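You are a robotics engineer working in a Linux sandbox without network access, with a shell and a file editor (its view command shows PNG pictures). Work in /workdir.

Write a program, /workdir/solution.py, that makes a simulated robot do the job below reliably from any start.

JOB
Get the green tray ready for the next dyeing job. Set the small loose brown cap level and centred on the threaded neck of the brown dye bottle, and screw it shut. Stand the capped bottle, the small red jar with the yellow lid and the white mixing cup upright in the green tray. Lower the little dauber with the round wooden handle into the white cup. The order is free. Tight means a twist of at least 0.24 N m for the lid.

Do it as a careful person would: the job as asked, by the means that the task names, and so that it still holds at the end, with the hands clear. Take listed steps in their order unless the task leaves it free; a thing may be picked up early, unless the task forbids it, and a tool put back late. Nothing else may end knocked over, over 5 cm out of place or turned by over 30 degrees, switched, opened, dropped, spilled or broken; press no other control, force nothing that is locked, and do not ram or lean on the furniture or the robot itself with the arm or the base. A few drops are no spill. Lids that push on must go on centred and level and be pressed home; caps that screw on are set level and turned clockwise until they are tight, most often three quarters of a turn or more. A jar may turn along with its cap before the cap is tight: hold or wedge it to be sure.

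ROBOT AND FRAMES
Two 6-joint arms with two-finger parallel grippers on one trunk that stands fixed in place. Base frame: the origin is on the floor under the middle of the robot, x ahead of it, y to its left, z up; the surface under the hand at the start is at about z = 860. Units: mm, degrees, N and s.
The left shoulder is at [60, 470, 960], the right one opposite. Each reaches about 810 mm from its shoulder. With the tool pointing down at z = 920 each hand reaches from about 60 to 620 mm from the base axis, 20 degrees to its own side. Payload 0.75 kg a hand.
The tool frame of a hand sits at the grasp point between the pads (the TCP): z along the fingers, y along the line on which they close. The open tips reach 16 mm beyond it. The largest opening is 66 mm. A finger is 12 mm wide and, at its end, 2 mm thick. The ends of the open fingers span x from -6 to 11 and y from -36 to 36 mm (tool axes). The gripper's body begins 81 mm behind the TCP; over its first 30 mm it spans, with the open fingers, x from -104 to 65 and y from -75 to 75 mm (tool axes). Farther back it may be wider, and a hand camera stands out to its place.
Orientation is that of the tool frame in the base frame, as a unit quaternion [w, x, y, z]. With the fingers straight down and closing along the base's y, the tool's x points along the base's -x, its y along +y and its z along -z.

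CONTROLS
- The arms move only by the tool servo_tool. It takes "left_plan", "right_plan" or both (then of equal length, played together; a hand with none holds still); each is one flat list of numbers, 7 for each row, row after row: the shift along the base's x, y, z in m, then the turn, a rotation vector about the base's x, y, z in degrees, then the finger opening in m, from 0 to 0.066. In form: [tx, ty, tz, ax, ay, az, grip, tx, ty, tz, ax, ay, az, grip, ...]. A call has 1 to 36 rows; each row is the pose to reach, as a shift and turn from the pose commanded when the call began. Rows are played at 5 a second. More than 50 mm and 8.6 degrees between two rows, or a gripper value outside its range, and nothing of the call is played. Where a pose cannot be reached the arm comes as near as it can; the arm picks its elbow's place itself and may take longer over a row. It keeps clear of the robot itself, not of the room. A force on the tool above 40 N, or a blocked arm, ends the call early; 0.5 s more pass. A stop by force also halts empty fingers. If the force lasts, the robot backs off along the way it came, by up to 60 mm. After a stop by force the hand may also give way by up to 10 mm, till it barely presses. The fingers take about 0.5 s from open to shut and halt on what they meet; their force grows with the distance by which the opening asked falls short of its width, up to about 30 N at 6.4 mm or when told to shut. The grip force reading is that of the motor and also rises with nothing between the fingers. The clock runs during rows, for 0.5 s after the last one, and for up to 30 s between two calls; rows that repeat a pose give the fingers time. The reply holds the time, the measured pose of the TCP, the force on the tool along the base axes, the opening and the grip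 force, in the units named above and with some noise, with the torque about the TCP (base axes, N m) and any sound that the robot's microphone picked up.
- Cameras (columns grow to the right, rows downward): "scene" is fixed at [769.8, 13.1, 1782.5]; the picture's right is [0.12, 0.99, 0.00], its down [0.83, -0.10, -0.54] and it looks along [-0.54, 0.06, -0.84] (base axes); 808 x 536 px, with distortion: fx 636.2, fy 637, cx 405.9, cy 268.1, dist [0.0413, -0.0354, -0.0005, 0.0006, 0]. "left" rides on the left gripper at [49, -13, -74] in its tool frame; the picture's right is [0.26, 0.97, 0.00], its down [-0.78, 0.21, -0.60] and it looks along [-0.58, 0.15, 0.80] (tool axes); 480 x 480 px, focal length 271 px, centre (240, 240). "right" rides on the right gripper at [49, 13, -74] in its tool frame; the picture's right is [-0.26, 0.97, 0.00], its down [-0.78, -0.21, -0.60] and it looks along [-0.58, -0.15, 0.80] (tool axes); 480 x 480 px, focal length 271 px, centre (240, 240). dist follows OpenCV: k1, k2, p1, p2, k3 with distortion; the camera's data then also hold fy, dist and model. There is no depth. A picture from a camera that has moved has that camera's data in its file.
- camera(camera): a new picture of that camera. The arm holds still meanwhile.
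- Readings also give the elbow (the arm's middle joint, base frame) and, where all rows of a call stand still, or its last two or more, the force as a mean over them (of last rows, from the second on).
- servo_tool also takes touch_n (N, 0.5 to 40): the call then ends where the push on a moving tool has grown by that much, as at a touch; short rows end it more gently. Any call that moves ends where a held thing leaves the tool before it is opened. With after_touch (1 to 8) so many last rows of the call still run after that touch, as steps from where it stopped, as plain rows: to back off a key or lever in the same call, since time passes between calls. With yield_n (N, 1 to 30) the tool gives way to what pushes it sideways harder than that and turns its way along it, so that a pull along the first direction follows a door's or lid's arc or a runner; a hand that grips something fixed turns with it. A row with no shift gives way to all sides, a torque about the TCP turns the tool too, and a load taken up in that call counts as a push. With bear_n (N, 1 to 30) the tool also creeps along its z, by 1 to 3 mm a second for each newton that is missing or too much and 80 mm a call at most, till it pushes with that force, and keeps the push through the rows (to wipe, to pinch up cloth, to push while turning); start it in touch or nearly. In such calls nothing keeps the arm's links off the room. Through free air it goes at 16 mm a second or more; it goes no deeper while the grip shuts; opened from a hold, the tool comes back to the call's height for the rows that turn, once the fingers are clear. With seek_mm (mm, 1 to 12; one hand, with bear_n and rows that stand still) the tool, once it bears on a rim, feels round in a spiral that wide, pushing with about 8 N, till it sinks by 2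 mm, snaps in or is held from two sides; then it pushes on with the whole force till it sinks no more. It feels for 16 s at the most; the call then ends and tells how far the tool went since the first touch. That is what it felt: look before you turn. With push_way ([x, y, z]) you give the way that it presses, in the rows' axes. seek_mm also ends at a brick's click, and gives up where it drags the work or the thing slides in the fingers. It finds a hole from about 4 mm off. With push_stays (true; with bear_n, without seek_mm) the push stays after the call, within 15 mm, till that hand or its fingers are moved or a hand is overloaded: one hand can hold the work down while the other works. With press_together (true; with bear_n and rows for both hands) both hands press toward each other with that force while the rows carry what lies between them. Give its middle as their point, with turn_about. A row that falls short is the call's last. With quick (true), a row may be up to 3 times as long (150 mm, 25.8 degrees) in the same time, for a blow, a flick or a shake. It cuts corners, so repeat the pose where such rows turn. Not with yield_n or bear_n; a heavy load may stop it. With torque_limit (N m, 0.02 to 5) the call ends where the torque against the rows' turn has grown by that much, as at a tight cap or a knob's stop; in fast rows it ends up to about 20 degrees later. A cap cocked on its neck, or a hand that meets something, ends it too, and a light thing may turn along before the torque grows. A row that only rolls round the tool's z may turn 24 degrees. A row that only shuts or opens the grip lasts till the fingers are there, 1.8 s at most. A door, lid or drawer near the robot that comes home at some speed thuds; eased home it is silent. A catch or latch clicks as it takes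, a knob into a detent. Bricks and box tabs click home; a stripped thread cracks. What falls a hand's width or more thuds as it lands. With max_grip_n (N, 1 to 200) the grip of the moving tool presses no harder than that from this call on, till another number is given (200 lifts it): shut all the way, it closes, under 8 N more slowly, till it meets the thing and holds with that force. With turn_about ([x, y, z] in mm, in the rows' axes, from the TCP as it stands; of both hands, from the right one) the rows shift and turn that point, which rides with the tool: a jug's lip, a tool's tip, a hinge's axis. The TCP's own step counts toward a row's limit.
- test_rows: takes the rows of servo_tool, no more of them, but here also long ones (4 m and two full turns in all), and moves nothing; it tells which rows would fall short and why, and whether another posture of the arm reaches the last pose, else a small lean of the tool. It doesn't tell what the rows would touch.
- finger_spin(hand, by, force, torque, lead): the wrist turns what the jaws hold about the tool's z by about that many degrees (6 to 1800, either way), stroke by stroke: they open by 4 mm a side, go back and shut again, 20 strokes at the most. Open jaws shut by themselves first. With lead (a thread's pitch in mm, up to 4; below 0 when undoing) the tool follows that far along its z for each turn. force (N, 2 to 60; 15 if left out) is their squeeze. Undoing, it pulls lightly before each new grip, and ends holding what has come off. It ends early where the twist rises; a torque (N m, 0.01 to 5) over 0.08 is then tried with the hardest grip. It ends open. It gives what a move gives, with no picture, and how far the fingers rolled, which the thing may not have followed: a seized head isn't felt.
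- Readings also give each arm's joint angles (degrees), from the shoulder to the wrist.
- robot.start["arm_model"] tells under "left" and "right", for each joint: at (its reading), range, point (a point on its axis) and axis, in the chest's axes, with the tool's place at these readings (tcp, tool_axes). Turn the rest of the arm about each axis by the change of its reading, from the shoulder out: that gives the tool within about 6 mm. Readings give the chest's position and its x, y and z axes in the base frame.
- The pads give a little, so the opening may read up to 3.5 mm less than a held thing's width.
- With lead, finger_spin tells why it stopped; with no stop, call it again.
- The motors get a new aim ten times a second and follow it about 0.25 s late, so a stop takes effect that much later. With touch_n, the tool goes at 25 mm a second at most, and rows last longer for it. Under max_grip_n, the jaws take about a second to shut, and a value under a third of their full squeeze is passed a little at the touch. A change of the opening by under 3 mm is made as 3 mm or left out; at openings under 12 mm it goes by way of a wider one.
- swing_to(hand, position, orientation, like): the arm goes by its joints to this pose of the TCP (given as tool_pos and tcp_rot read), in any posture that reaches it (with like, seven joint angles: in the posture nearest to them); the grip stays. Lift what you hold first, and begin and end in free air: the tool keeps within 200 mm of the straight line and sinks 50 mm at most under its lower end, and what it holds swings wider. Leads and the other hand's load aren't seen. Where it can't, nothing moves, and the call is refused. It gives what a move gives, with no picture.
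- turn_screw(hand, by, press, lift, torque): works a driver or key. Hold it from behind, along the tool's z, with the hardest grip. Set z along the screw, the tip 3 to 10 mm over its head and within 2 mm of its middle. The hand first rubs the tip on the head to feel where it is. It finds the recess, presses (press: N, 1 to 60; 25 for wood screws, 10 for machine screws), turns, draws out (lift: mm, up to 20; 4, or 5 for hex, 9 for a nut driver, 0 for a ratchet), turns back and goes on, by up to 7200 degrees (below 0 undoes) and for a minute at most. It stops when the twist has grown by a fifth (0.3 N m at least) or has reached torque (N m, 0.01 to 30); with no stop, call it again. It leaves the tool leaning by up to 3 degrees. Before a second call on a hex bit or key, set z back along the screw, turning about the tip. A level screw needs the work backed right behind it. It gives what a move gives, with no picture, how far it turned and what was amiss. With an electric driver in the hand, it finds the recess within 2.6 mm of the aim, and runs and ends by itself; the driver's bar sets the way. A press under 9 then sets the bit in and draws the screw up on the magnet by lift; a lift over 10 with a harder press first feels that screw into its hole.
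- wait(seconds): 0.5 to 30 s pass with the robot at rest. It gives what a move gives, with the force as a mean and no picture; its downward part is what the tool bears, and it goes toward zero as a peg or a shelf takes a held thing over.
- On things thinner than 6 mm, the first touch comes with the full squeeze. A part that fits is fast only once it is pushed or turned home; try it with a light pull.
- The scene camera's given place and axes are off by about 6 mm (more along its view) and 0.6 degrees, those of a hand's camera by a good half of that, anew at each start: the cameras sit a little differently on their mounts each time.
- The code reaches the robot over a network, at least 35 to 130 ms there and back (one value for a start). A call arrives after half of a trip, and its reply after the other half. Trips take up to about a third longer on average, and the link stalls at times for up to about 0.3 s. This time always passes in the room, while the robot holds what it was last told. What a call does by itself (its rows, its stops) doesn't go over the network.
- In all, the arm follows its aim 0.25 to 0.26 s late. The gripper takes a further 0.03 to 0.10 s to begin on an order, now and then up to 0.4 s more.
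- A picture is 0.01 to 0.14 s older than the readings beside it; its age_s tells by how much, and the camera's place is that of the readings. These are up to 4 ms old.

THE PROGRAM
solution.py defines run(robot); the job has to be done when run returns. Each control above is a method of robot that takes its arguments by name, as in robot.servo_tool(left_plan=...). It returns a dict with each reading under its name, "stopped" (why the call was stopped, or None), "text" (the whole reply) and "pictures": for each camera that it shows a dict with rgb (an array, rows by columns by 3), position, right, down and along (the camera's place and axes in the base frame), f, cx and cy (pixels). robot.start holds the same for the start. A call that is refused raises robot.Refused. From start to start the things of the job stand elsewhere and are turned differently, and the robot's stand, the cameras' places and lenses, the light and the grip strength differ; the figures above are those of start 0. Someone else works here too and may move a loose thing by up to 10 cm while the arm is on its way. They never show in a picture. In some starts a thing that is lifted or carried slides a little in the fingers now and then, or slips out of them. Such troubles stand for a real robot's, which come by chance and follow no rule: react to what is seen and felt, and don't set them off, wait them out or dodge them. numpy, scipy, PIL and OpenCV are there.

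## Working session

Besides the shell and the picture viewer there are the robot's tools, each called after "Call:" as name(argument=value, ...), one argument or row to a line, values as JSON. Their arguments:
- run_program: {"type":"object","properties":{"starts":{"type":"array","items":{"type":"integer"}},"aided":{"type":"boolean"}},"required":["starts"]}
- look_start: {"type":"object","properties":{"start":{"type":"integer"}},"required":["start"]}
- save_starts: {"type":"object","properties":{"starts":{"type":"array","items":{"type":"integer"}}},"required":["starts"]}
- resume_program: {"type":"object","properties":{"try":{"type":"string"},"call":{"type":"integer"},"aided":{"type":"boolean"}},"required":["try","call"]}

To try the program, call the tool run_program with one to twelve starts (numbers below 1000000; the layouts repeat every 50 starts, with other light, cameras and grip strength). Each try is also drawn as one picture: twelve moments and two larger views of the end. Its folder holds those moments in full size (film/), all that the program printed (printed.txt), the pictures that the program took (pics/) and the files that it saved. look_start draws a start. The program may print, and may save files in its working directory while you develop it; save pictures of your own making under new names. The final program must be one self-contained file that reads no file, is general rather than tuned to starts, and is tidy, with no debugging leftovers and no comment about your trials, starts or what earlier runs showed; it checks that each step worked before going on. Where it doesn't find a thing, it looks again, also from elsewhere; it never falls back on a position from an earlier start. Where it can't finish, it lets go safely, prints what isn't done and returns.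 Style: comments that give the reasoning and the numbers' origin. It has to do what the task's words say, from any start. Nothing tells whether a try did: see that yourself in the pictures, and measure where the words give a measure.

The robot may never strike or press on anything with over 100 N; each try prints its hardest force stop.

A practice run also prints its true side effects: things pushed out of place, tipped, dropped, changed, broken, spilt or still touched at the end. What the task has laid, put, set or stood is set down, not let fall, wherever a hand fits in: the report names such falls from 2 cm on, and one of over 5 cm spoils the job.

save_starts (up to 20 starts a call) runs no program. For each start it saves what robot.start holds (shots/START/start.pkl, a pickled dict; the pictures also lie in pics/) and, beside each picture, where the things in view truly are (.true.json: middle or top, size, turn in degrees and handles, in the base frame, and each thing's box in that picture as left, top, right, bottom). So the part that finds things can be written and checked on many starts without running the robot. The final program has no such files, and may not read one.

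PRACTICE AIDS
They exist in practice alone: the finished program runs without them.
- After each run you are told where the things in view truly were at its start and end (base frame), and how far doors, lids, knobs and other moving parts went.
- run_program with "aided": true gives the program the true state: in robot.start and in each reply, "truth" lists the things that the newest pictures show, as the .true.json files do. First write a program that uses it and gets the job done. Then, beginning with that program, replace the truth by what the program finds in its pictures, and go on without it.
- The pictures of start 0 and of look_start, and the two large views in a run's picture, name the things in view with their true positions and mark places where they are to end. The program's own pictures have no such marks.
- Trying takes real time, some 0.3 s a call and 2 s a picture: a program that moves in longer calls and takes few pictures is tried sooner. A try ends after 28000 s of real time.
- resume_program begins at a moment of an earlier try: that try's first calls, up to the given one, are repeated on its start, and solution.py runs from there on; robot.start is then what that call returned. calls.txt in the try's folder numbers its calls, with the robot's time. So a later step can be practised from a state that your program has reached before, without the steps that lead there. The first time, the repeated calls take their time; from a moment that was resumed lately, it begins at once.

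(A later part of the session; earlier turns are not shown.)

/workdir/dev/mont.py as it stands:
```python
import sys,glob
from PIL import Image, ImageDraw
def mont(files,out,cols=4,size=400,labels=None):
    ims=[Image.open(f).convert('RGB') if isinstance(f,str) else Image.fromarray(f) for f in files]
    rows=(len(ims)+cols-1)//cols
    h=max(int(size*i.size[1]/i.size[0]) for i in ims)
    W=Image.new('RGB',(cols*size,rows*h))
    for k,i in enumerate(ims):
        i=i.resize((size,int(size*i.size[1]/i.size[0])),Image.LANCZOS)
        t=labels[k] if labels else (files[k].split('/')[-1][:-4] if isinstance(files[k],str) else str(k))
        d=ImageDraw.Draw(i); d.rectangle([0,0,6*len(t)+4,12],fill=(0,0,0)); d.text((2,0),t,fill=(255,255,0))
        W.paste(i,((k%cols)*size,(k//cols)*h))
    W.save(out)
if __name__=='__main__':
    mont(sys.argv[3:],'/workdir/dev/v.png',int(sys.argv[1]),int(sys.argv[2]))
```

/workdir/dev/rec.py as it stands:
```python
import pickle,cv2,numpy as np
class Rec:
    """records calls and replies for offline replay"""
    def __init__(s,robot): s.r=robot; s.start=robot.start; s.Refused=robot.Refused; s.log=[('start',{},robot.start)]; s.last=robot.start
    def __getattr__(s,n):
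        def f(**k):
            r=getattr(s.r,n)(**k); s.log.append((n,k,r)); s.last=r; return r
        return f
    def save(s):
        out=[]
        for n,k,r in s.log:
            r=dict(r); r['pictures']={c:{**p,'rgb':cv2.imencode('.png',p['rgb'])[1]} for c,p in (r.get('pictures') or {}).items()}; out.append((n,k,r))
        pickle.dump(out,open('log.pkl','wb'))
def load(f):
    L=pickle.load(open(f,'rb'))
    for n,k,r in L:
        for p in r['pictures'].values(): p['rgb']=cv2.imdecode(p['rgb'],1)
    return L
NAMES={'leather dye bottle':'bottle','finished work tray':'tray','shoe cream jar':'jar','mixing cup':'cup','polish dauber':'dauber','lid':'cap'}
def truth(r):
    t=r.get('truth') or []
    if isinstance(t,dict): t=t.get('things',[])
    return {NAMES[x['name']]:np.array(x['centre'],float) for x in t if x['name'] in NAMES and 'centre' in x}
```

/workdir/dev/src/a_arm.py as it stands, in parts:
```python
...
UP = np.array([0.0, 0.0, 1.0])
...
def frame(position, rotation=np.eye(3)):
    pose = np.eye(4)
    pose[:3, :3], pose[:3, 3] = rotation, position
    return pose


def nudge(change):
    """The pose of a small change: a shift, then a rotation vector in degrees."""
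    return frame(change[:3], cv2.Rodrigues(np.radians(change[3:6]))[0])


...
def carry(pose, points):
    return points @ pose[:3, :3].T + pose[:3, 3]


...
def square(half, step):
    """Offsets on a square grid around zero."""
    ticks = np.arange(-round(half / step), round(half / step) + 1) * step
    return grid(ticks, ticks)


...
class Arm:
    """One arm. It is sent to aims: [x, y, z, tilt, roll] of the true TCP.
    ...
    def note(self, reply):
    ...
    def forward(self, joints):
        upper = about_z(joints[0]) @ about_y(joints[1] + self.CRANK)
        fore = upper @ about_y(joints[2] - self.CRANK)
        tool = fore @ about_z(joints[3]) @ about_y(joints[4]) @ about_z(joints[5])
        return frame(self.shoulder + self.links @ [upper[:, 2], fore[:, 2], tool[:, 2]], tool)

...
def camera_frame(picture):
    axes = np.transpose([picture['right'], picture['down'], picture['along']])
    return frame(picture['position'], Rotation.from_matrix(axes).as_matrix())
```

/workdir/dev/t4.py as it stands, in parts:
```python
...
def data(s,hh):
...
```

View /workdir/dev/v.png

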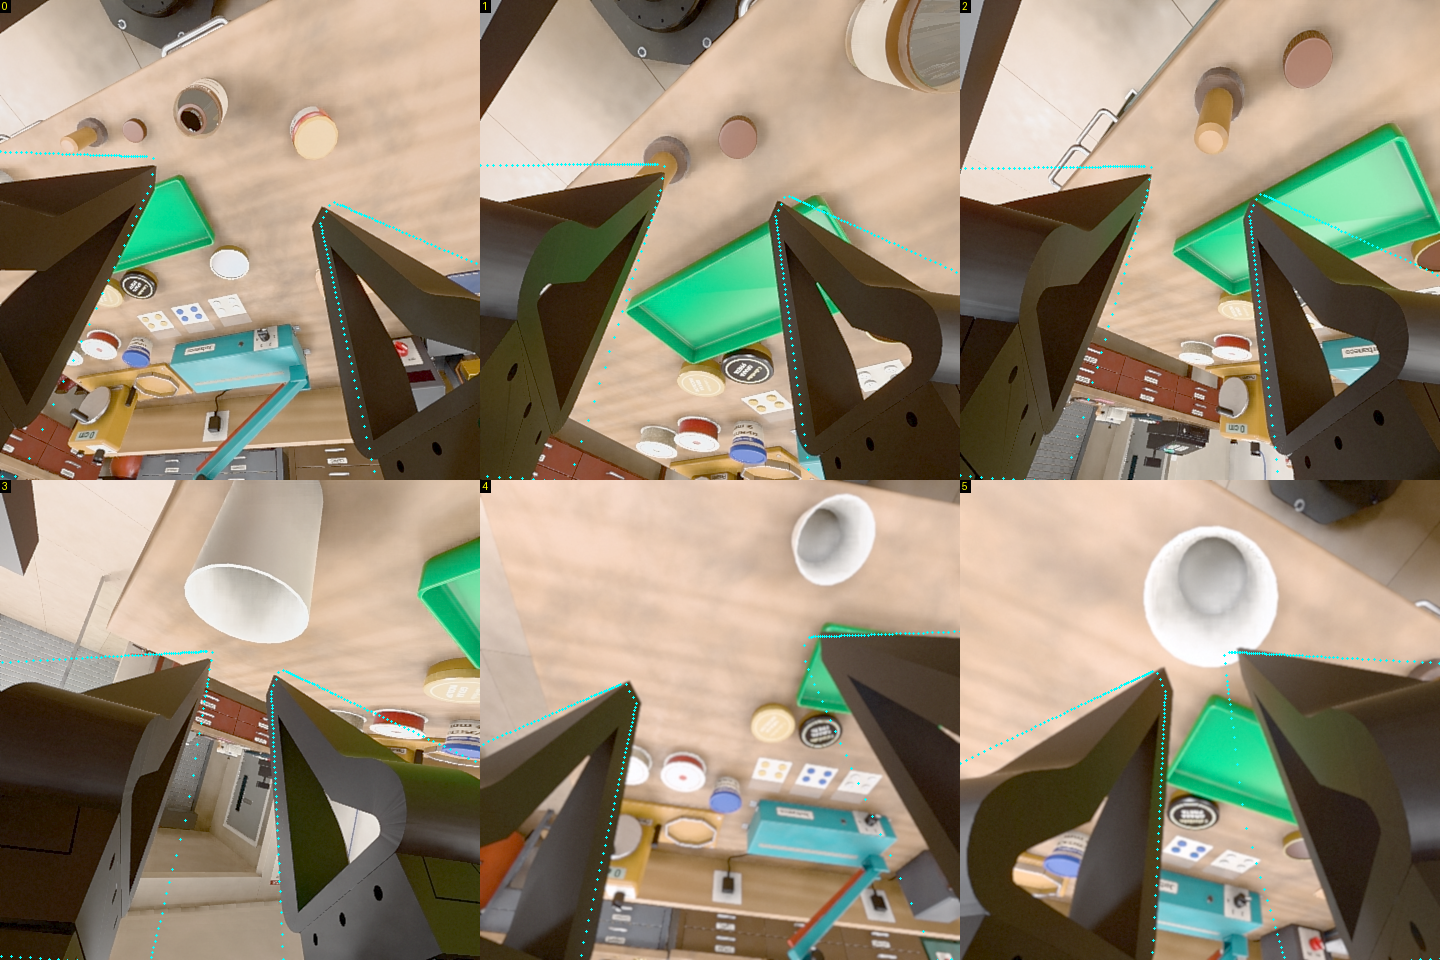

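```bash
cd /workdir/dev; cat > src/b_shape.py <<'E'
from a_arm import *
# ------------------------------------------------------------------- shapes

def lathe(*rings):
    """Points on rings of (radius, height) around the z axis."""
    turn = np.linspace(0, 2 * np.pi, 40, endpoint=False)
    return np.vstack([np.c_[r * np.cos(turn), r * np.sin(turn), np.full(40, z)] for r, z in rings])


def rounded_box(*rings):
    """Points on rectangles of (half width, half length, height) with 6 mm corners."""
    corner = lathe((6, 0))
    return np.vstack([corner + np.sign(corner + 1e-9) * [a - 6, b - 6, 0] + z * UP for a, b, z in rings])


FINGER = np.array([[0, 0, 16], [9.5, 0, 16], [9.5, 2, 16], [0, 2, 16],
                   [-8, 2, -20], [16, 2, -20], [14, 16, -20], [-8, 16, -20.]])


def fingers(opening, corners=FINGER):
    """Both fingers in the tool frame."""
    return [(corners + [0, opening / 2, 0]) * [1, side, 1] for side in (-1, 1)]


SHAPES = {
    'tray': [(rounded_box((61.2, 126.5, 0), (64.8, 129.2, 25)), 'green')],
    'cup': [(lathe((27.8, 0), (36, 75)), 'white')],
    'jar': [(lathe((23.8, 0), (25.8, 4), (25.8, 43), (24.2, 49.3)), 'red'),
            (lathe((25.2, 49.3), (25.2, 56.3), (21.6, 60)), 'yellow')],
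    'dauber': [(lathe((18.3, 0), (18.3, 16.3)), 'grey'),
               (lathe((10.8, 16.3), (10.8, 66.3), (7.2, 70)), 'wood')],
    'cap': [(lathe((14.9, 0), (14.9, 15.5)), 'brown'), (lathe((14.7, 15.6)), 'plum')],
    'bottle': [(lathe((24.3, 2), (24.3, 18.4)), 'dye'), (lathe((26.3, 18.4), (26.3, 71.6)), 'label'),
               (lathe((26.3, 71.6), (26.3, 85.2)), 'band'),
               (lathe((14.9, 111.2), (14.9, 112)), None), (lathe((12.4, 112.8)), None)],
}
E
cat > src/c_see.py <<'E'
from b_shape import *
# ----------------------------------------------------------------- pictures

def sample(image, pixels):
    """Bilinear samples at an (n, m, 2) array of pixels."""
    return cv2.remap(image, np.float32(pixels), None, cv2.INTER_LINEAR, borderMode=cv2.BORDER_REPLICATE)


class View:
    """One picture, with the readings that say where it was taken."""

    def __init__(self, picture, arm=None):
        self.arm, self.name = arm, arm.side if arm else 'scene'
        self.given = camera_frame(picture)
        self.focal = np.array([picture['f'], picture.get('fy', picture['f'])])
        self.centre = np.array([picture['cx'], picture['cy']]) - 0.5   # to pixel indices
        self.dist = picture.get('dist')
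        if arm:
            self.joints, self.width = arm.joints, arm.width
            self.bent = inv(arm.forward(arm.joints)) @ self.given @ inv(arm.camera)
        self.place(np.zeros(18))
        self.rgb = rgb = np.float32(picture['rgb'])
        self.open = np.zeros(rgb.shape[:2], np.float32)   # 1 where the room can be seen
        self.open[4:-4, 4:-4] = 1
        # Blur mixes light, not grey levels: edges lie true only with the gamma undone.
        self.light = cv2.GaussianBlur(255 * (rgb / 255) ** 2.2, (0, 0), 0.6)
        self.green = np.float32((rgb[..., 1] > 1.2 * rgb[..., 0] + 10) & (rgb[..., 1] > 1.15 * rgb[..., 2]))
        self.clear = self.open.copy()
        if arm:
            self.clear[cv2.dilate(np.uint8(rgb.max(2) < 70), np.ones((5, 5))) > 0] = 0

    def place(self, errors):
        """Sets where tool and camera truly are, from the errors of mount, joints and this shot."""
        if self.arm:
            self.tool = self.arm.forward(self.joints + errors[6:12]) @ self.bent @ nudge(errors[12:])
            self.camera = self.tool @ self.arm.camera @ nudge(errors)
        else:
            self.camera = self.given @ nudge(errors) @ nudge(errors[12:])

    def pixels(self, points):
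        seen = (points - self.camera[:3, 3]) @ self.camera[:3, :3]
        flat = seen[..., :2] / np.maximum(seen[..., 2:], 1.0)
        if self.dist is not None:
            k1, k2, p1, p2, _ = self.dist
            spread = np.minimum(np.sum(flat * flat, -1, keepdims=True), 1.0)
            skew = np.array([p2, p1])
            flat = flat * (1 + spread * (k1 + spread * k2) + 2 * (flat @ skew)[..., None]) + spread * skew
        return np.clip(flat, -20, 20) * self.focal + self.centre

    def hull(self, points):
        """The outline of a convex part: evenly spread points on it and their outward normals."""
        pixels = self.pixels(points)
        corners = cv2.convexHull(np.float32(pixels), returnPoints=False)[:, 0]
        after = np.roll(corners, -1)
        sides = pixels[after] - pixels[corners]
        lengths = norm(sides, axis=1) + 1e-9
        ends = np.cumsum(lengths)
        along = np.linspace(0, ends[-1], int(np.clip(ends[-1] / 2.5, 12, 200)), endpoint=False)
        k = np.searchsorted(ends, along, 'right')
        back = ((ends[k] - along) / lengths[k])[:, None]
        samples = points[corners[k]] * back + points[after[k]] * (1 - back)
        return samples, sides[k, ::-1] * [1, -1] / lengths[k, None]

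    def outline(self, parts, pose):
        """Outlines of a thing's stacked parts; those nearer the camera's height hide the others."""
        height = carry(inv(pose), self.camera[:3, 3])[2]
        covers, pieces = [], []
        for index in np.argsort([abs(points[:, 2].mean() - height) for points, _ in parts]):
            points, normals = self.hull(carry(pose, parts[index][0]))
            pixels = self.pixels(points)
            keep = np.ones(len(points), bool)
            for cover_normals, cover_offsets in covers:
                keep &= (pixels @ cover_normals.T - cover_offsets).max(1) > 2
            if parts[index][1]:
                covers.append((normals, np.sum(pixels * normals, 1)))
            pieces.append((points[keep], normals[keep], np.full(keep.sum(), index)))
        return [np.concatenate(column) for column in zip(*pieces)]

    def edges(self, pixels, normals, reach, green):
        """The best edge within reach of each pixel, along its normal, and whether there is one."""
        steps = np.arange(-reach - 1, reach + 1.1, 0.5)
        line = pixels[:, None] + steps[:, None] * normals[:, None]
        if green:
            # Only a fall in greenness counts, not the rim's highlights.
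            colour = sample(self.rgb, line) @ [-1, 1, 0]
            slope = (colour[:, :-2] - colour[:, 2:]) * sample(self.green, line[:, 1:-1] - 2.5 * normals[:, None]) \
                * (1 - sample(self.green, line[:, 1:-1] + 2.5 * normals[:, None]))
        else:
            colour = sample(self.light, line)
            slope = norm(colour[:, :-2] - colour[:, 2:], axis=2)
        best = np.argmax(slope[:, 1:-1] * np.exp(-0.5 * (steps[2:-2] / reach) ** 2), 1)
        before, peak, behind = (slope[np.arange(len(best)), best + k] for k in range(3))
        offset = steps[2:-2][best] + 0.25 * (before - behind) / np.minimum(before + behind - 2 * peak, -1e-6)
        return pixels + offset[:, None] * normals, (peak >= np.maximum(before, behind)) & (peak > 5)


# ---------------------------------------------------------------- the model

class Thing:
    def __init__(self, name, slot):
        self.name, self.parts, self.slot = name, SHAPES.get(name), slot
        self.held = False


class World:
    """What is known of the cameras' errors and the things' places, with its uncertainty."""

    # One standard deviation of each error. Mounts: task sheet. Joints, and what
    # is left over from one shot to the next: measured with the hand cameras.
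    HAND = [3.5] * 3 + [0.4] * 3 + [1.0, 1.0, 1.0, 3.0, 1.5, 4.0]
    SCENE = [7, 7, 12] + [0.7] * 3 + [0.01] * 6
    SHOT = np.array([0.6] * 3 + [0.08] * 3)

    def __init__(self):
        self.slots = {name: np.arange(12) + 12 * k for k, name in enumerate(('left', 'right', 'scene'))}
        self.things = {name: Thing(name, np.arange(6) + 36 + 6 * k) for k, name in enumerate([*SHAPES, 'fingers'])}
        self.things['fingers'].held = True
        spread = np.r_[self.HAND, self.HAND, self.SCENE, np.full(6 * len(self.things), 0.01)]
        self.state, self.covariance = np.zeros(len(spread)), np.diag(spread ** 2)

    def put(self, thing, place, spread):
        """Forgets what was known of a thing's place and takes this one, give or take spread."""
        self.state[thing.slot] = place
        self.covariance[thing.slot] = self.covariance[:, thing.slot] = 0
        self.covariance[thing.slot, thing.slot] = np.maximum(spread, 0.01) ** 2

    def pose(self, view, thing, place):
        return view.tool @ nudge(place) if thing.held else nudge(place)

    def match(self, view, thing, place, shift, reach):
        """Pairs outline points, in the thing's own frame, with edges in the picture."""
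        pose = self.pose(view, thing, place + shift)
        if thing.name == 'fingers':
            points, normals = map(np.vstack, zip(*[view.hull(carry(pose, f)) for f in fingers(view.width, FINGER)]))
            wanted, mask = carry(inv(pose), points)[:, 2] > -19, view.open
        else:
            points, normals, _ = view.outline(thing.parts, pose)
            wanted, mask = True, view.clear
        pixels = view.pixels(points)
        found, good = view.edges(pixels, normals, reach, thing.name == 'tray')
        good &= wanted & (sample(mask, found[None])[0] > 0.9)
        return carry(inv(pose), points[good]), normals[good], found[good]

    def fit(self, sightings, reaches):
        """Gauss-Newton fit of all errors and places to the edges of the things sighted."""
        views = list(dict.fromkeys(view for view, _, _ in sightings))
        size = len(self.state)
        start = np.r_[self.state, np.zeros(6 * len(views))]
        slots = {view: np.r_[self.slots[view.name], size + 6 * k + np.arange(6)] for k, view in enumerate(views)}
        prior = np.diag(np.r_[np.zeros(size), np.tile(self.SHOT ** -2, len(views))])
        prior[:size, :size] = inv(self.covariance)
        state = start.copy()
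        for turn, reach in enumerate(reaches):
            matches = []
            for view, thing, shift in sightings:
                view.place(state[slots[view]])
                matches.append((view, thing, *self.match(view, thing, state[thing.slot], shift * (turn == 0), reach)))
            for step in range(3):
                normal, pull = prior.copy(), prior @ (start - state)
                for view, thing, points, normals, found in matches:
                    used = np.r_[slots[view], thing.slot]

                    def miss(values):
                        view.place(values[:18])
                        pixels = view.pixels(carry(self.pose(view, thing, values[18:]), points))
                        return np.sum((pixels - found) * normals, 1)
                    now = miss(state[used])
                    slopes = np.transpose([miss(state[used] + change) - now for change in 0.01 * np.eye(24)]) / 0.01
                    scale = 0.3 * reach * (10 if turn == step == 0 else 1)
                    weight = 1 / (1 + (now / scale) ** 2) / (0.75 * reach) ** 2
                    normal[np.ix_(used, used)] += slopes.T * weight @ slopes
                    pull[used] -= slopes.T * weight @ now
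                state += np.linalg.solve(normal, pull)
        self.state, self.covariance = state[:size], inv(normal)[:size, :size]
        for view in views:
            view.place(state[slots[view]])
        self.matches = matches
E
cat > off.py <<'E'
import sys; sys.path.insert(0,'/workdir/dev/src'); sys.path.insert(0,'/workdir/dev')
import os; os.environ['OPENBLAS_NUM_THREADS']='1'
from c_see import *
from rec import *
from mont import mont
import glob,time
np.set_printoptions(precision=1,suppress=True,linewidth=200,sign=' ',floatmode='fixed')
class R: pass
def views_of(f):
    L=load(f); r=R(); r.start=L[0][2]; arms={s:Arm(r,s) for s in('left','right')}; V=[]; T={}
    for n,k,rep in L:
        t=truth(rep)
        if 'cap' in t and t['cap'][2]>880: t.pop('cap')
        for x in rep.get('truth') or []:
            if x['name']=='lid' and x['centre'][2]<880: t['cap']=np.array(x['centre'],float)
        for a,b in t.items(): T.setdefault(a,b)
        if n=='servo_tool':
            for a in arms.values(): a.note(rep)
        elif n=='camera':
            v=View(rep['pictures'][k['camera']],arms.get(k['camera'])); v.truth={**T,**t}; V.append(v)
    return arms,V,T
def draw(W,v):
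    im=np.uint8(v.rgb).copy()
    for view,thing,p,n,f in W.matches:
        if view is v:
            for u in f: cv2.circle(im,tuple(int(round(x)) for x in u),1,(255,0,255),-1)
            for u in v.pixels(carry(W.pose(v,thing,W.state[thing.slot]),p)): im[np.clip(int(round(u[1])),0,479),np.clip(int(round(u[0])),0,im.shape[1]-1)]=(0,255,255)
    return im
E
cat > t10.py <<'E'
from off import *
def shift_tray(v,W):
    th=W.things['tray']; P,n,_=v.outline(th.parts,nudge(W.state[th.slot])); o=np.c_[square(60,5),np.zeros(625)]
    u=v.pixels(P[None]+o[:,None]); s=(sample(v.green,u-5*n)-sample(v.green,u+5*n)).mean(1); return np.r_[o[s.argmax()],0,0,0],s.max()
out={}
for f in sorted(glob.glob('../runs/011_*/log.pkl')):
    arms,V,T=views_of(f); W=World(); tray=W.things['tray']; t0=time.time()
    W.put(tray,[*T['tray'][:2],860,0,0,0],[20,20,0,0,0,5])
    S=[v for v in V if v.name=='scene' or v.tool[2,3]>1060]
    sg=[(v,tray,*shift_tray(v,W)) for v in S]; sg=[x[:3] for x in sg if x[3]>.15]
    W.fit(sg,(12,6,3,2)); t1=time.time()-t0
    print(f.split('/')[2],len(sg),'t %.1f'%t1,'tray',W.state[tray.slot][[0,1,5]]-[*T['tray'][:2],0],'L',W.state[:12],'R',W.state[12:24])
    out[f]=W.state
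print(np.sqrt(np.diag(W.covariance))[:42])
mont([draw(W,v) for v in S],'v.png',4,400)
E
python3 t10.py
```

```text
011_start1 11 t 0.3 tray [ 1.1  2.1 -0.4] L [-1.3  1.9  1.9 -0.2 -0.1 -0.1  0.3  0.3 -0.3 -2.4 -1.7  1.5] R [-1.5 -0.3  3.1 -0.1  0.1  0.1 -1.6  0.1 -0.0  3.7  0.6 -1.3]
011_start4 11 t 0.3 tray [-0.6 -0.1 -0.3] L [-0.5 -1.6 -1.3  0.2 -0.3 -0.2  1.1 -0.4 -0.2 -3.8 -0.4  1.8] R [-1.8 -1.0 -1.1  0.0 -0.0  0.0 -0.8  0.3  0.2  1.9 -0.6 -0.7]
011_start5 11 t 0.3 tray [ 2.8 -3.8 -0.0] L [ 1.6 -0.7 -4.3 -0.0  0.1  0.0  1.1 -0.4 -0.3 -4.0 -0.6  0.3] R [-1.8  1.9  5.3 -0.2  0.0  0.1  1.0  0.2  0.1 -3.8 -0.8  4.1]
011_start66 11 t 0.3 tray [-2.6 -2.3 -0.4] L [-3.8 -0.7  0.1  0.2 -0.1 -0.0  0.8  0.1  0.0 -3.4 -0.9  1.5] R [ 0.1  3.3  0.1 -0.1 -0.0 -0.0  0.5 -0.2  0.3 -1.6  0.8 -3.1]
011_start67 11 t 0.3 tray [-0.3 -1.6 -0.2] L [ 0.6  0.3  5.2  0.2 -0.1 -0.1  0.7 -0.1  0.0 -2.3 -0.1  0.1] R [-0.3  1.5 -0.3  0.1 -0.1 -0.2 -0.4  0.1 -0.0  0.9  0.4 -5.4]
011_start69 11 t 0.3 tray [-3.3 -1.2 -0.0] L [ 0.8  1.8 -1.4 -0.2  0.1  0.0  1.1 -0.2  0.0 -3.4  1.1 -2.8] R [ 0.5 -0.1  4.0  0.2  0.2  0.1 -0.0  0.1  0.0 -0.0  0.5 -1.2]
011_start8 11 t 0.3 tray [-2.1  4.6  0.4] L [-1.5 -1.2 -1.0 -0.2 -0.1 -0.1  1.1 -0.2  0.2 -1.8  2.4 -1.8] R [-0.9 -1.6 -1.8  0.2  0.2  0.1 -0.1 -0.2  0.0  1.7  0.3 -1.6]
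011_start9 11 t 0.3 tray [ 2.3 -3.3 -0.4] L [-0.1  0.2 -0.9 -0.3 -0.0 -0.0 -0.7  0.2 -0.6  0.1 -2.3 -0.2] R [ 1.6  0.1  8.0  0.1  0.2  0.1  0.8  0.4 -0.3 -3.7 -0.2  0.4]
[ 1.3  1.6  1.6  0.2  0.3  0.3  0.2  0.4  0.7  0.2  0.5  0.5  1.4  1.7  1.4  0.2  0.3  0.4  0.3  0.4  0.4  0.2  0.3  0.5  4.8  5.2  4.5  0.3  0.3  0.3  0.0  0.0  0.0  0.0  0.0  0.0  1.5  1.5  0.0
  0.0  0.0  0.2]
```

View /workdir/dev/v.png

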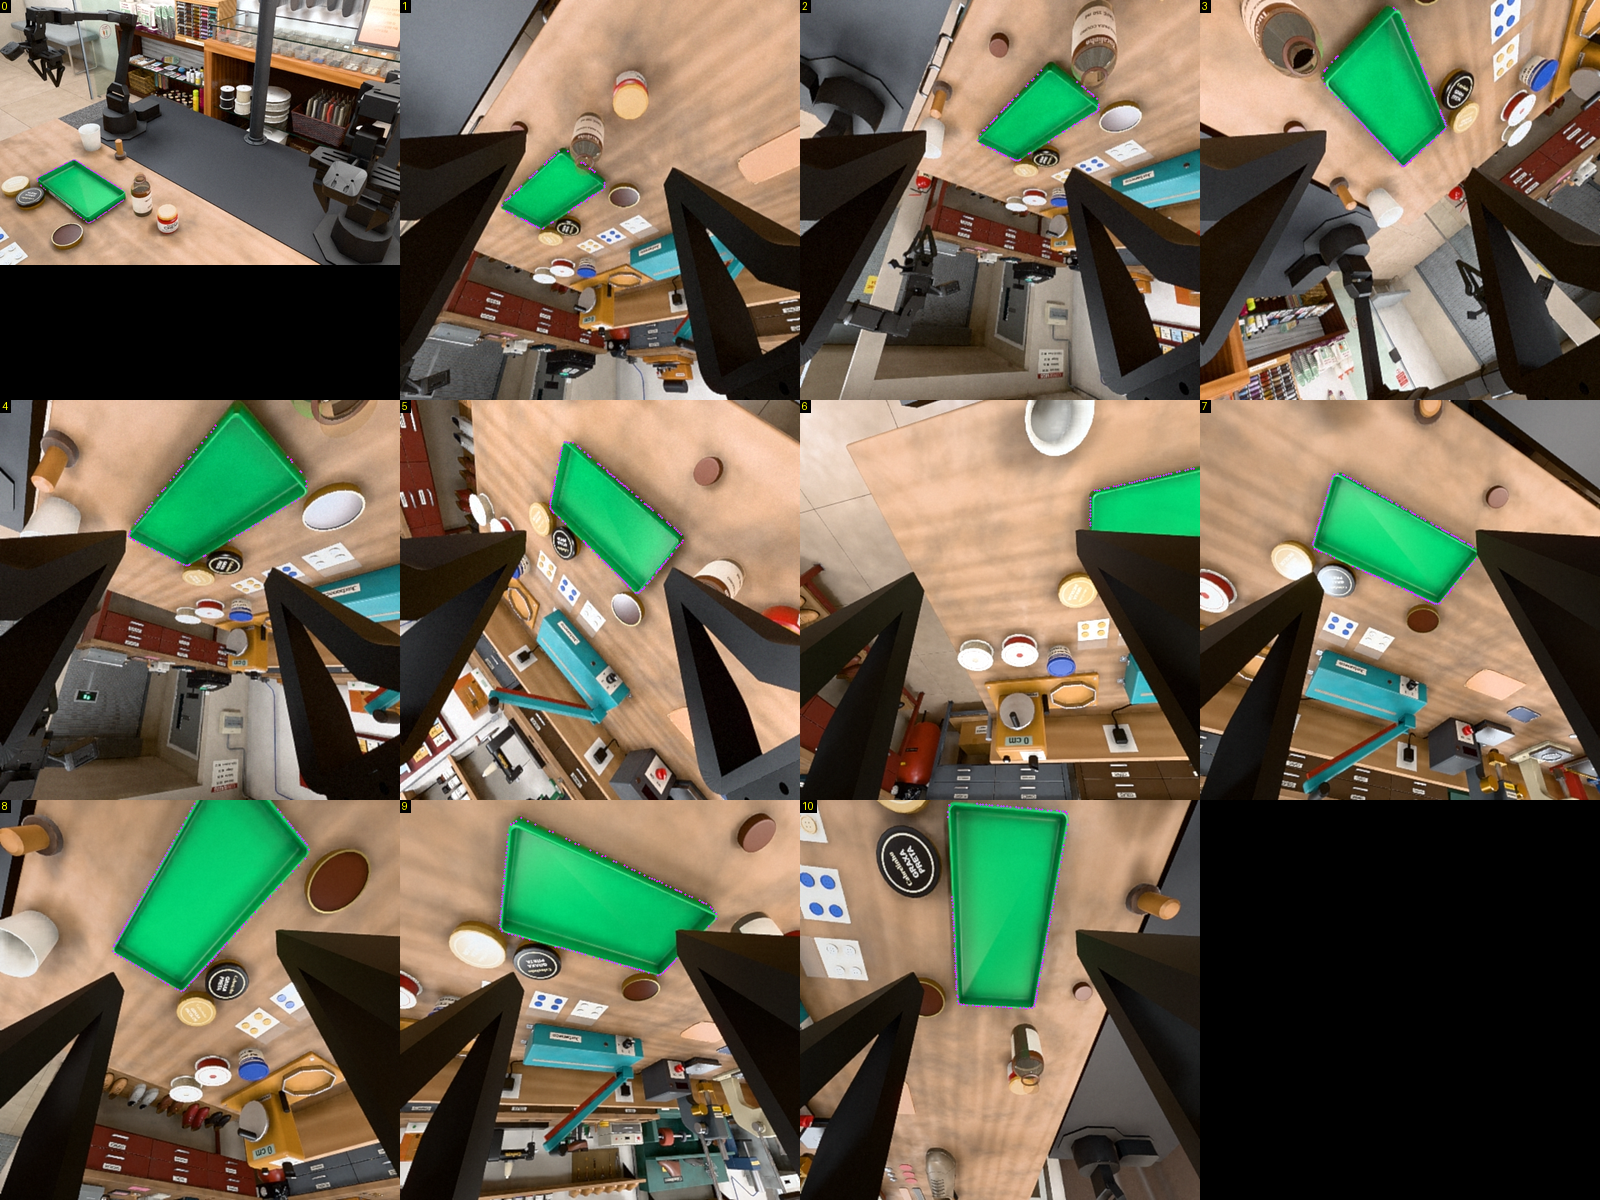

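```bash
cd /workdir/dev; cat > t11.py <<'E'
from off import *
import pickle
def shift_tray(v,W):
    th=W.things['tray']; P,n,_=v.outline(th.parts,nudge(W.state[th.slot])); o=np.c_[square(60,5),np.zeros(625)]
    u=v.pixels(P[None]+o[:,None]); s=(sample(v.green,u-5*n)-sample(v.green,u+5*n)).mean(1); return np.r_[o[s.argmax()],0,0,0],s.max()
def local(v,W,th,half=7):
    c=W.state[th.slot][:3]
    if (c-v.camera[:3,3])@v.camera[:3,2]<60: return None,0,0
    P,n,_=v.outline(th.parts,nudge(W.state[th.slot])); vis=sample(v.clear,v.pixels(P)[None])[0]>.9
    if th.name in('cap','dauber','bottle'): vis=sample(v.open,v.pixels(P)[None])[0]>.9
    if vis.mean()<.6: return None,0,0
    P,n=P[vis],n[vis]; o=square(half,1); o=np.c_[o,np.zeros(len(o))]; u=v.pixels(P[None]+o[:,None]); t=n[:,::-1]*[1,-1]
    f=lambda d:(lambda g:g/(g+15))(norm(sample(v.rgb,u+d)-sample(v.rgb,u-d),axis=2))
    s=(f(n)-f(t)).mean(1); return np.r_[o[s.argmax()],0,0,0],s.max(),vis.mean()
OUT={}
for f in sorted(glob.glob('../runs/011_*/log.pkl')):
    arms,V,T=views_of(f); W=World(); tray=W.things['tray']
    if '69' in f: V=V[:6]
    W.put(tray,[*T['tray'][:2],860,0,0,0],[.3,.3,0,0,0,.1])
    N=('cup','jar','dauber','cap','bottle')
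    for n in N: W.put(W.things[n],[*T[n][:2],860,0,0,0],[.3,.3,0,0,0,0])
    prior=W.state.copy(),W.covariance.copy()
    S=[v for v in V if v.name=='scene' or v.tool[2,3]>1060]
    sg=[(v,tray,*shift_tray(v,W)) for v in S]; sg=[x[:3] for x in sg if x[3]>.15]
    W.fit(sg,(12,6,3,2))
    for v in V:
        if v not in [s[0] for s in sg]: v.place(np.r_[W.state[W.slots[v.name]],np.zeros(6)])
        if v.arm:
            m=np.zeros((480,480),np.uint8)
            for F in fingers(v.width,np.array([[x,y,z] for z,a,b,t in[(18,-3,13,4),(-62,-16,30,42)] for x in(a,b) for y in(-1,t)])): cv2.fillConvexPoly(m,cv2.convexHull(np.int32(v.pixels(carry(v.tool,F)))),1)
            v.open2=v.open.copy(); v.open[m>0]=0; v.clear=v.open.copy()
    sg=[(v,tray,np.zeros(6)) for v in V]; sc={n:[] for n in N}
    for v in V:
        for n in N:
            sh,s,vis=local(v,W,W.things[n])
            if sh is not None: sc[n].append(s)
            if s>.22: sg.append((v,W.things[n],sh))
    W.state,W.covariance=prior; W.fit(sg,(3,2,1.5,1.5))
    print(f.split('/')[2],len(sg),'L',W.state[:12],'R',W.state[12:24],'res',np.concatenate([W.state[W.things[n].slot][:2]-T[n][:2] for n in N]))
    if '_start5' in f or '_start9' in f: print({n:np.round(sorted(sc[n]),2).tolist() for n in N})
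    for v in V:
        if v.arm: v.open=v.open2; v.arm.robot=None
        v.seen=[t.name for u,t,_ in sg if u is v]; del v.light,v.green; v.rgb=np.uint8(v.rgb); v.clear=v.clear>0; v.open=v.open>0
    OUT[f]=(W.state,V,T)
pickle.dump(OUT,open('cal2.pkl','wb'))
E
time python3 t11.py
```

```text
011_start1 53 L [-1.2 -2.3 -0.9 -0.3  0.0  0.0  0.3 -0.4  0.6 -0.3 -0.0 -0.4] R [-1.4 -1.2 -1.5  0.0 -0.1 -0.0  0.3 -0.3  0.4 -0.0 -0.3 -0.1] res [-0.0  0.1 -0.0 -0.0 -0.1 -0.1 -0.0  0.0  0.1  0.1]
011_start4 66 L [ 1.8 -2.2 -0.1 -0.3 -0.2 -0.2 -0.3 -0.3  0.2  0.3  0.1 -0.1] R [-1.0 -0.1 -0.3  0.2  0.0  0.0 -0.0 -0.7  1.1  0.4 -0.8 -0.2] res [ 0.0  0.3  0.1 -0.2 -0.1  0.1 -0.0 -0.1  0.1  0.2]
011_start5 54 L [ 0.6 -1.1 -0.7 -0.4 -0.2 -0.1 -0.2 -0.2  0.5  0.2 -0.2 -0.1] R [-1.2  0.8 -1.0  0.0  0.1  0.1  0.2 -0.1  0.3 -0.2 -0.2 -0.3] res [-0.0  0.0  0.1  0.1 -0.0 -0.1  0.1 -0.0 -0.0 -0.1]
{'cup': [0.4000000059604645, 0.41999998688697815, 0.5099999904632568, 0.5299999713897705, 0.5899999737739563], 'jar': [0.2199999988079071, 0.3499999940395355, 0.36000001430511475, 0.3700000047683716, 0.3799999952316284, 0.38999998569488525], 'dauber': [0.3700000047683716, 0.3799999952316284, 0.4099999964237213, 0.4099999964237213, 0.41999998688697815, 0.41999998688697815, 0.41999998688697815, 0.44999998807907104], 'cap': [0.3400000035762787, 0.3799999952316284, 0.4099999964237213, 0.41999998688697815, 0.41999998688697815, 0.4300000071525574, 0.4300000071525574, 0.44999998807907104, 0.49000000953674316, 0.5299999713897705, 0.5600000023841858], 'bottle': [0.3700000047683716, 0.3799999952316284, 0.38999998569488525, 0.41999998688697815, 0.44999998807907104]}
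011_start66 57 L [-0.1 -1.9  0.9 -0.1  0.1  0.1 -0.1 -0.8  0.7 -0.0 -0.1 -0.1] R [ 2.0 -0.2 -2.7 -0.1 -0.3 -0.2 -0.8  0.2 -0.0  0.5 -0.0 -0.5] res [ 0.1 -0.2  0.1 -0.0 -0.1 -0.1 -0.1  0.0 -0.1  0.1]
011_start67 61 L [ 0.6 -0.2  0.7  0.1 -0.1 -0.1 -0.0 -0.2 -0.0 -0.1  0.2  0.0] R [ 1.3 -0.4 -2.6 -0.1 -0.2 -0.1 -0.2 -0.2  0.4  0.3 -0.3 -0.1] res [ 0.0 -0.1  0.1  0.1 -0.1  0.1 -0.1 -0.0 -0.0 -0.0]
011_start69 22 L [-1.4  0.6 -0.1  0.0  0.2  0.2  0.2  0.2 -0.3 -0.3  0.4 -0.0] R [ 0.0  0.0  0.0  0.0  0.0  0.0  0.0  0.0  0.0  0.0  0.0  0.0] res [-0.0  0.1 -0.0  0.0 -0.1  0.0 -0.0 -0.0  0.0 -0.1]
011_start8 52 L [-0.0  3.3 -0.6  0.3 -0.2 -0.1 -0.2  0.3 -0.5  0.4  0.5  0.2] R [-1.6 -0.5 -2.9 -0.1  0.3  0.2  0.1  0.1 -0.1 -0.2  0.1 -0.2] res [ 0.2  0.1  0.0 -0.0 -0.0 -0.0 -0.0 -0.0 -0.0  0.1]
011_start9 50 L [ 0.4 -2.6  1.0 -0.2 -0.0 -0.0 -0.1 -0.5  0.6  0.0 -0.2 -0.2] R [ 1.3 -0.5  0.5  0.2 -0.2 -0.2 -0.2 -0.6  0.3  0.2 -0.3 -0.2] res [ 0.1  0.0  0.2  0.1 -0.0 -0.0 -0.1 -0.1  0.0  0.0]
{'cup': [0.4399999976158142, 0.44999998807907104, 0.47999998927116394, 0.49000000953674316], 'jar': [0.1599999964237213, 0.3100000023841858, 0.3499999940395355, 0.36000001430511475, 0.3799999952316284, 0.4099999964237213], 'dauber': [0.3499999940395355, 0.3700000047683716, 0.38999998569488525, 0.4099999964237213, 0.4099999964237213, 0.41999998688697815, 0.41999998688697815, 0.4399999976158142], 'cap': [0.28999999165534973, 0.44999998807907104, 0.46000000834465027, 0.4699999988079071, 0.4699999988079071, 0.47999998927116394, 0.5299999713897705], 'bottle': [0.3100000023841858, 0.33000001311302185, 0.3400000035762787, 0.3499999940395355, 0.3499999940395355, 0.36000001430511475, 0.38999998569488525]}
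real	0m16.295s
user	0m15.896s
sys	0m0.456s
```

```bash
cd /workdir/dev; python3 - <<'E'
s=open('src/c_see.py').read()
s=s.replace("""        self.state, self.covariance = np.zeros(len(spread)), np.diag(spread ** 2)
""","""        self.state, self.covariance = np.zeros(len(spread)), np.diag(spread ** 2)
        self.prior = self.state.copy()   # the state before the pictures now being fitted
""")
s=s.replace("self.state[thing.slot] = place\n","self.state[thing.slot] = self.prior[thing.slot] = place\n")
s=s.replace("def fit(self, sightings, reaches):","def fit(self, sightings, reaches, final=True):")
s=s.replace("start = np.r_[self.state, np.zeros(6 * len(views))]","start = np.r_[self.prior, np.zeros(6 * len(views))]")
s=s.replace("state = start.copy()\n","state = np.concatenate([self.state] + [view.shot for view in views])\n")
s=s.replace("""        self.state, self.covariance = state[:size], inv(normal)[:size, :size]
        for view in views:
            view.place(state[slots[view]])
""","""        self.state = state[:size]
        if final:
            self.prior, self.covariance = self.state.copy(), inv(normal)[:size, :size]
        for view in views:
            view.place(state[slots[view]])
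""")
s=s.replace("""        if self.arm:
            self.tool =""","""        self.shot = errors[12:].copy()
        if self.arm:
            self.tool =""")
open('src/c_see.py','w').write(s)
s=open('t11.py').read()
s=s.replace("W.fit(sg,(12,6,3,2))","W.fit(sg,(12,6,3,2),False)").replace("W.state,W.covariance=prior; ","").replace("    if '_start5' in f","    if 0 and '_start5' in f").replace(" or '_start9' in f","")
open('t11.py','w').write(s)
E
python3 t11.py
cat > t12.py <<'E'
from off import *
import pickle, c_see
from scipy.optimize import least_squares
np.set_printoptions(precision=2)
OUT=pickle.load(open('cal2.pkl','rb')); data=[]
for f,(st,V,T) in OUT.items():
    for v in V:
        if v.arm and (v.width<60 or V.index(v)%3==0):
            v.light=cv2.GaussianBlur(255*(np.float32(v.rgb)/255)**2.2,(0,0),.6); data.append((f+v.name,v))
keys=sorted({k for k,_ in data})
def shape(p): return np.array([[p[0],0,16],[p[1],0,16],[p[1],p[2],16],[p[0],p[2],16],[p[3],p[4],-20],[p[5],p[6],-20],[p[7],p[8],-20],[p[3],p[8],-20.]])
p0=np.r_[0,9.5,2,-8,2,14,2,12,16,np.zeros(3*len(keys))]; p=p0.copy()
def pix(v,k,P,p): return v.pixels(carry(v.tool,P-p[9+3*keys.index(k):][:3]))
for reach in (10,7,4,3,2,2):
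    M=[]
    for k,v in data:
        for s in (0,1):
            F=fingers(v.width,shape(p))[s]; u=pix(v,k,F,p); h=cv2.convexHull(np.float32(u),returnPoints=False)[:,0]
            for i,j in zip(h,np.roll(h,-1)):
                if i>=4 and j>=4: continue
                d=u[j]-u[i]; L=norm(d)
                if L<4: continue
                t=np.linspace(0,1,int(L/4)+3)[1:-1,None]; n=np.tile(d[::-1]*[1,-1]/L,(len(t),1)); q=pix(v,k,F[i]*(1-t)+F[j]*t,p)
                fo,ok=v.edges(q,n,reach,False); ok&=(fo>4).all(1)&(fo<475).all(1); M.append((k,v,s,i,j,t[ok],n[ok],fo[ok]))
    def res(p):
        S=shape(p); o=[]
        for k,v,s,i,j,t,n,fo in M:
            F=fingers(v.width,S)[s]; o.append(((pix(v,k,F[i]*(1-t)+F[j]*t,p)-fo)*n).sum(1)/(.25*reach))
        return np.concatenate(o+[(p-p0)[:9]/1,(p-p0)[9:]*1])
    r=least_squares(res,p,loss='cauchy',max_nfev=4); p=r.x; print(reach,p[:9],np.median(abs(r.fun))*.25*reach)
d=p[9:].reshape(-1,3); print(d.T,d.mean(0),d.std(0))
ims=[]
for k,v in data[2:60:10]:
    im=np.uint8(255*(v.rgb/255)**.6).copy()
    for kk,vv,s,i,j,t,n,fo in M:
        if vv is v:
            F=fingers(v.width,shape(p))[s]
            for u in pix(v,k,F[i]*(1-t)+F[j]*t,p): im[int(round(u[1])),int(round(u[0]))]=(255,0,255)
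    ims.append(im[130:330,70:410])
mont(ims,'v.png',2,800)
E
time python3 t12.py
```

```text
011_start1 53 L [-2.5 -3.1  4.7 -0.6 -0.0  0.0  0.1 -0.5  0.7 -2.3 -2.2  1.1] R [-4.9 -1.4  2.3 -0.3  0.5  0.4 -1.2 -0.4  0.7  3.3  0.3 -1.4] res [-0.5  0.4  0.0 -0.7  0.2  0.2  0.4  0.1  0.7  0.4]
011_start4 66 L [-0.1 -3.1 -0.5  0.1 -0.3 -0.2  1.2 -1.0  0.7 -3.9 -0.8  1.7] R [-1.1 -3.7 -1.5 -0.3 -0.1 -0.1 -0.7 -0.2  0.8  1.7 -1.0 -0.9] res [ 0.2  0.2  0.3 -0.3  0.2  0.0  0.2 -0.1 -0.1 -0.2]
011_start5 54 L [ 3.0 -0.6 -7.7 -0.2 -0.1 -0.1  1.1 -1.1  1.1 -3.9 -1.1  0.3] R [-0.8  1.4  6.3 -0.2 -0.1  0.0  1.4  0.1  0.3 -3.7 -0.9  4.1] res [ 0.3 -0.2  0.1 -0.1 -0.1 -0.1  0.3 -0.2 -0.3 -0.2]
011_start66 57 L [-4.1 -2.2  0.6  0.1 -0.1 -0.0  1.0 -0.6  1.2 -3.4 -1.4  1.3] R [ 1.6  4.7 -1.8 -0.1 -0.2 -0.2  0.2  0.4  0.1 -1.4  0.5 -3.6] res [-0.1 -0.3  0.0 -0.2 -0.0 -0.2  0.2  0.0  0.1  0.1]
011_start67 61 L [ 1.5 -1.0  6.1  0.1 -0.2 -0.1  0.7 -0.6  0.4 -2.3 -0.1  0.1] R [-0.0  0.7 -0.7  0.0 -0.2 -0.2 -0.3  0.1 -0.2  0.8  0.5 -5.5] res [ 0.1  0.2  0.1  0.0  0.3 -0.0  0.1 -0.2 -0.1 -0.1]
011_start69 22 L [ 2.2  1.6 -0.8 -0.1  0.0 -0.1  1.3 -0.6  0.5 -3.3  0.9 -2.7] R [ 0.0  0.0  0.0  0.0  0.0  0.0  0.0  0.0  0.0  0.0  0.0  0.0] res [-0.0  0.1 -0.0  0.1 -0.0 -0.1  0.1 -0.2  0.1 -0.2]
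011_start8 52 L [-1.5  0.3 -0.6 -0.0 -0.1 -0.1  1.1  0.5 -0.8 -1.8  2.6 -1.4] R [-2.0 -3.8 -4.0 -0.2  0.3  0.3 -0.5 -0.2  0.2  1.5  0.2 -1.8] res [ 0.0  0.3  0.1  0.3 -0.1 -0.1  0.1 -0.2 -0.2 -0.1]
011_start9 50 L [-0.8 -0.9 -0.6 -0.3  0.0  0.0 -0.8 -1.3  1.7  0.3 -3.4 -0.7] R [ 2.2 -2.0  9.5 -0.0  0.1  0.1  1.2  0.1 -0.3 -3.6 -0.1  0.4] res [ 0.1 -0.2  0.3 -0.0 -0.0 -0.2  0.1  0.0  0.3 -0.1]
10 [ -1.81   8.12   1.19 -11.06   3.34  14.00   2.00  16.34  17.46] 1.4267448640378422
7 [ -1.89   8.75   1.41 -11.50   2.72  14.00   2.00  16.22  17.42] 0.6684651848441098
4 [ -1.66   8.83   1.42 -11.93   2.72  14.00   2.00  15.96  17.28] 0.40414253412151235
3 [ -1.18   8.86   1.57 -13.86   3.47  14.00   2.00  16.00  17.72] 0.24501913410664436
2 [ -1.26   8.84   1.61 -13.66   3.38  14.00   2.00  15.94  17.90] 0.1976525461130094
2 [ -1.32   8.78   1.66 -13.72   3.38  14.00   2.00  15.89  17.95] 0.18193067641260216
[[-3.04  1.26 -0.88 -0.39 -0.84  1.46  0.03  2.60  0.16  1.31  0.14  1.31  0.58 -0.40 -0.16]
 [ 1.53  1.54  0.39 -1.30 -1.31 -1.99 -0.58 -0.45 -1.07  0.88 -1.32 -1.84 -0.13  1.82 -1.65]
 [-0.22  2.88 -1.19  0.98 -0.16 -0.03 -0.22  0.55 -0.99 -0.68 -1.35 -0.06  0.15 -1.95 -1.68]] [ 0.21 -0.37 -0.26] [ 1.28  1.26  1.15]
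real	0m13.149s
user	0m12.942s
sys	0m0.188s
```

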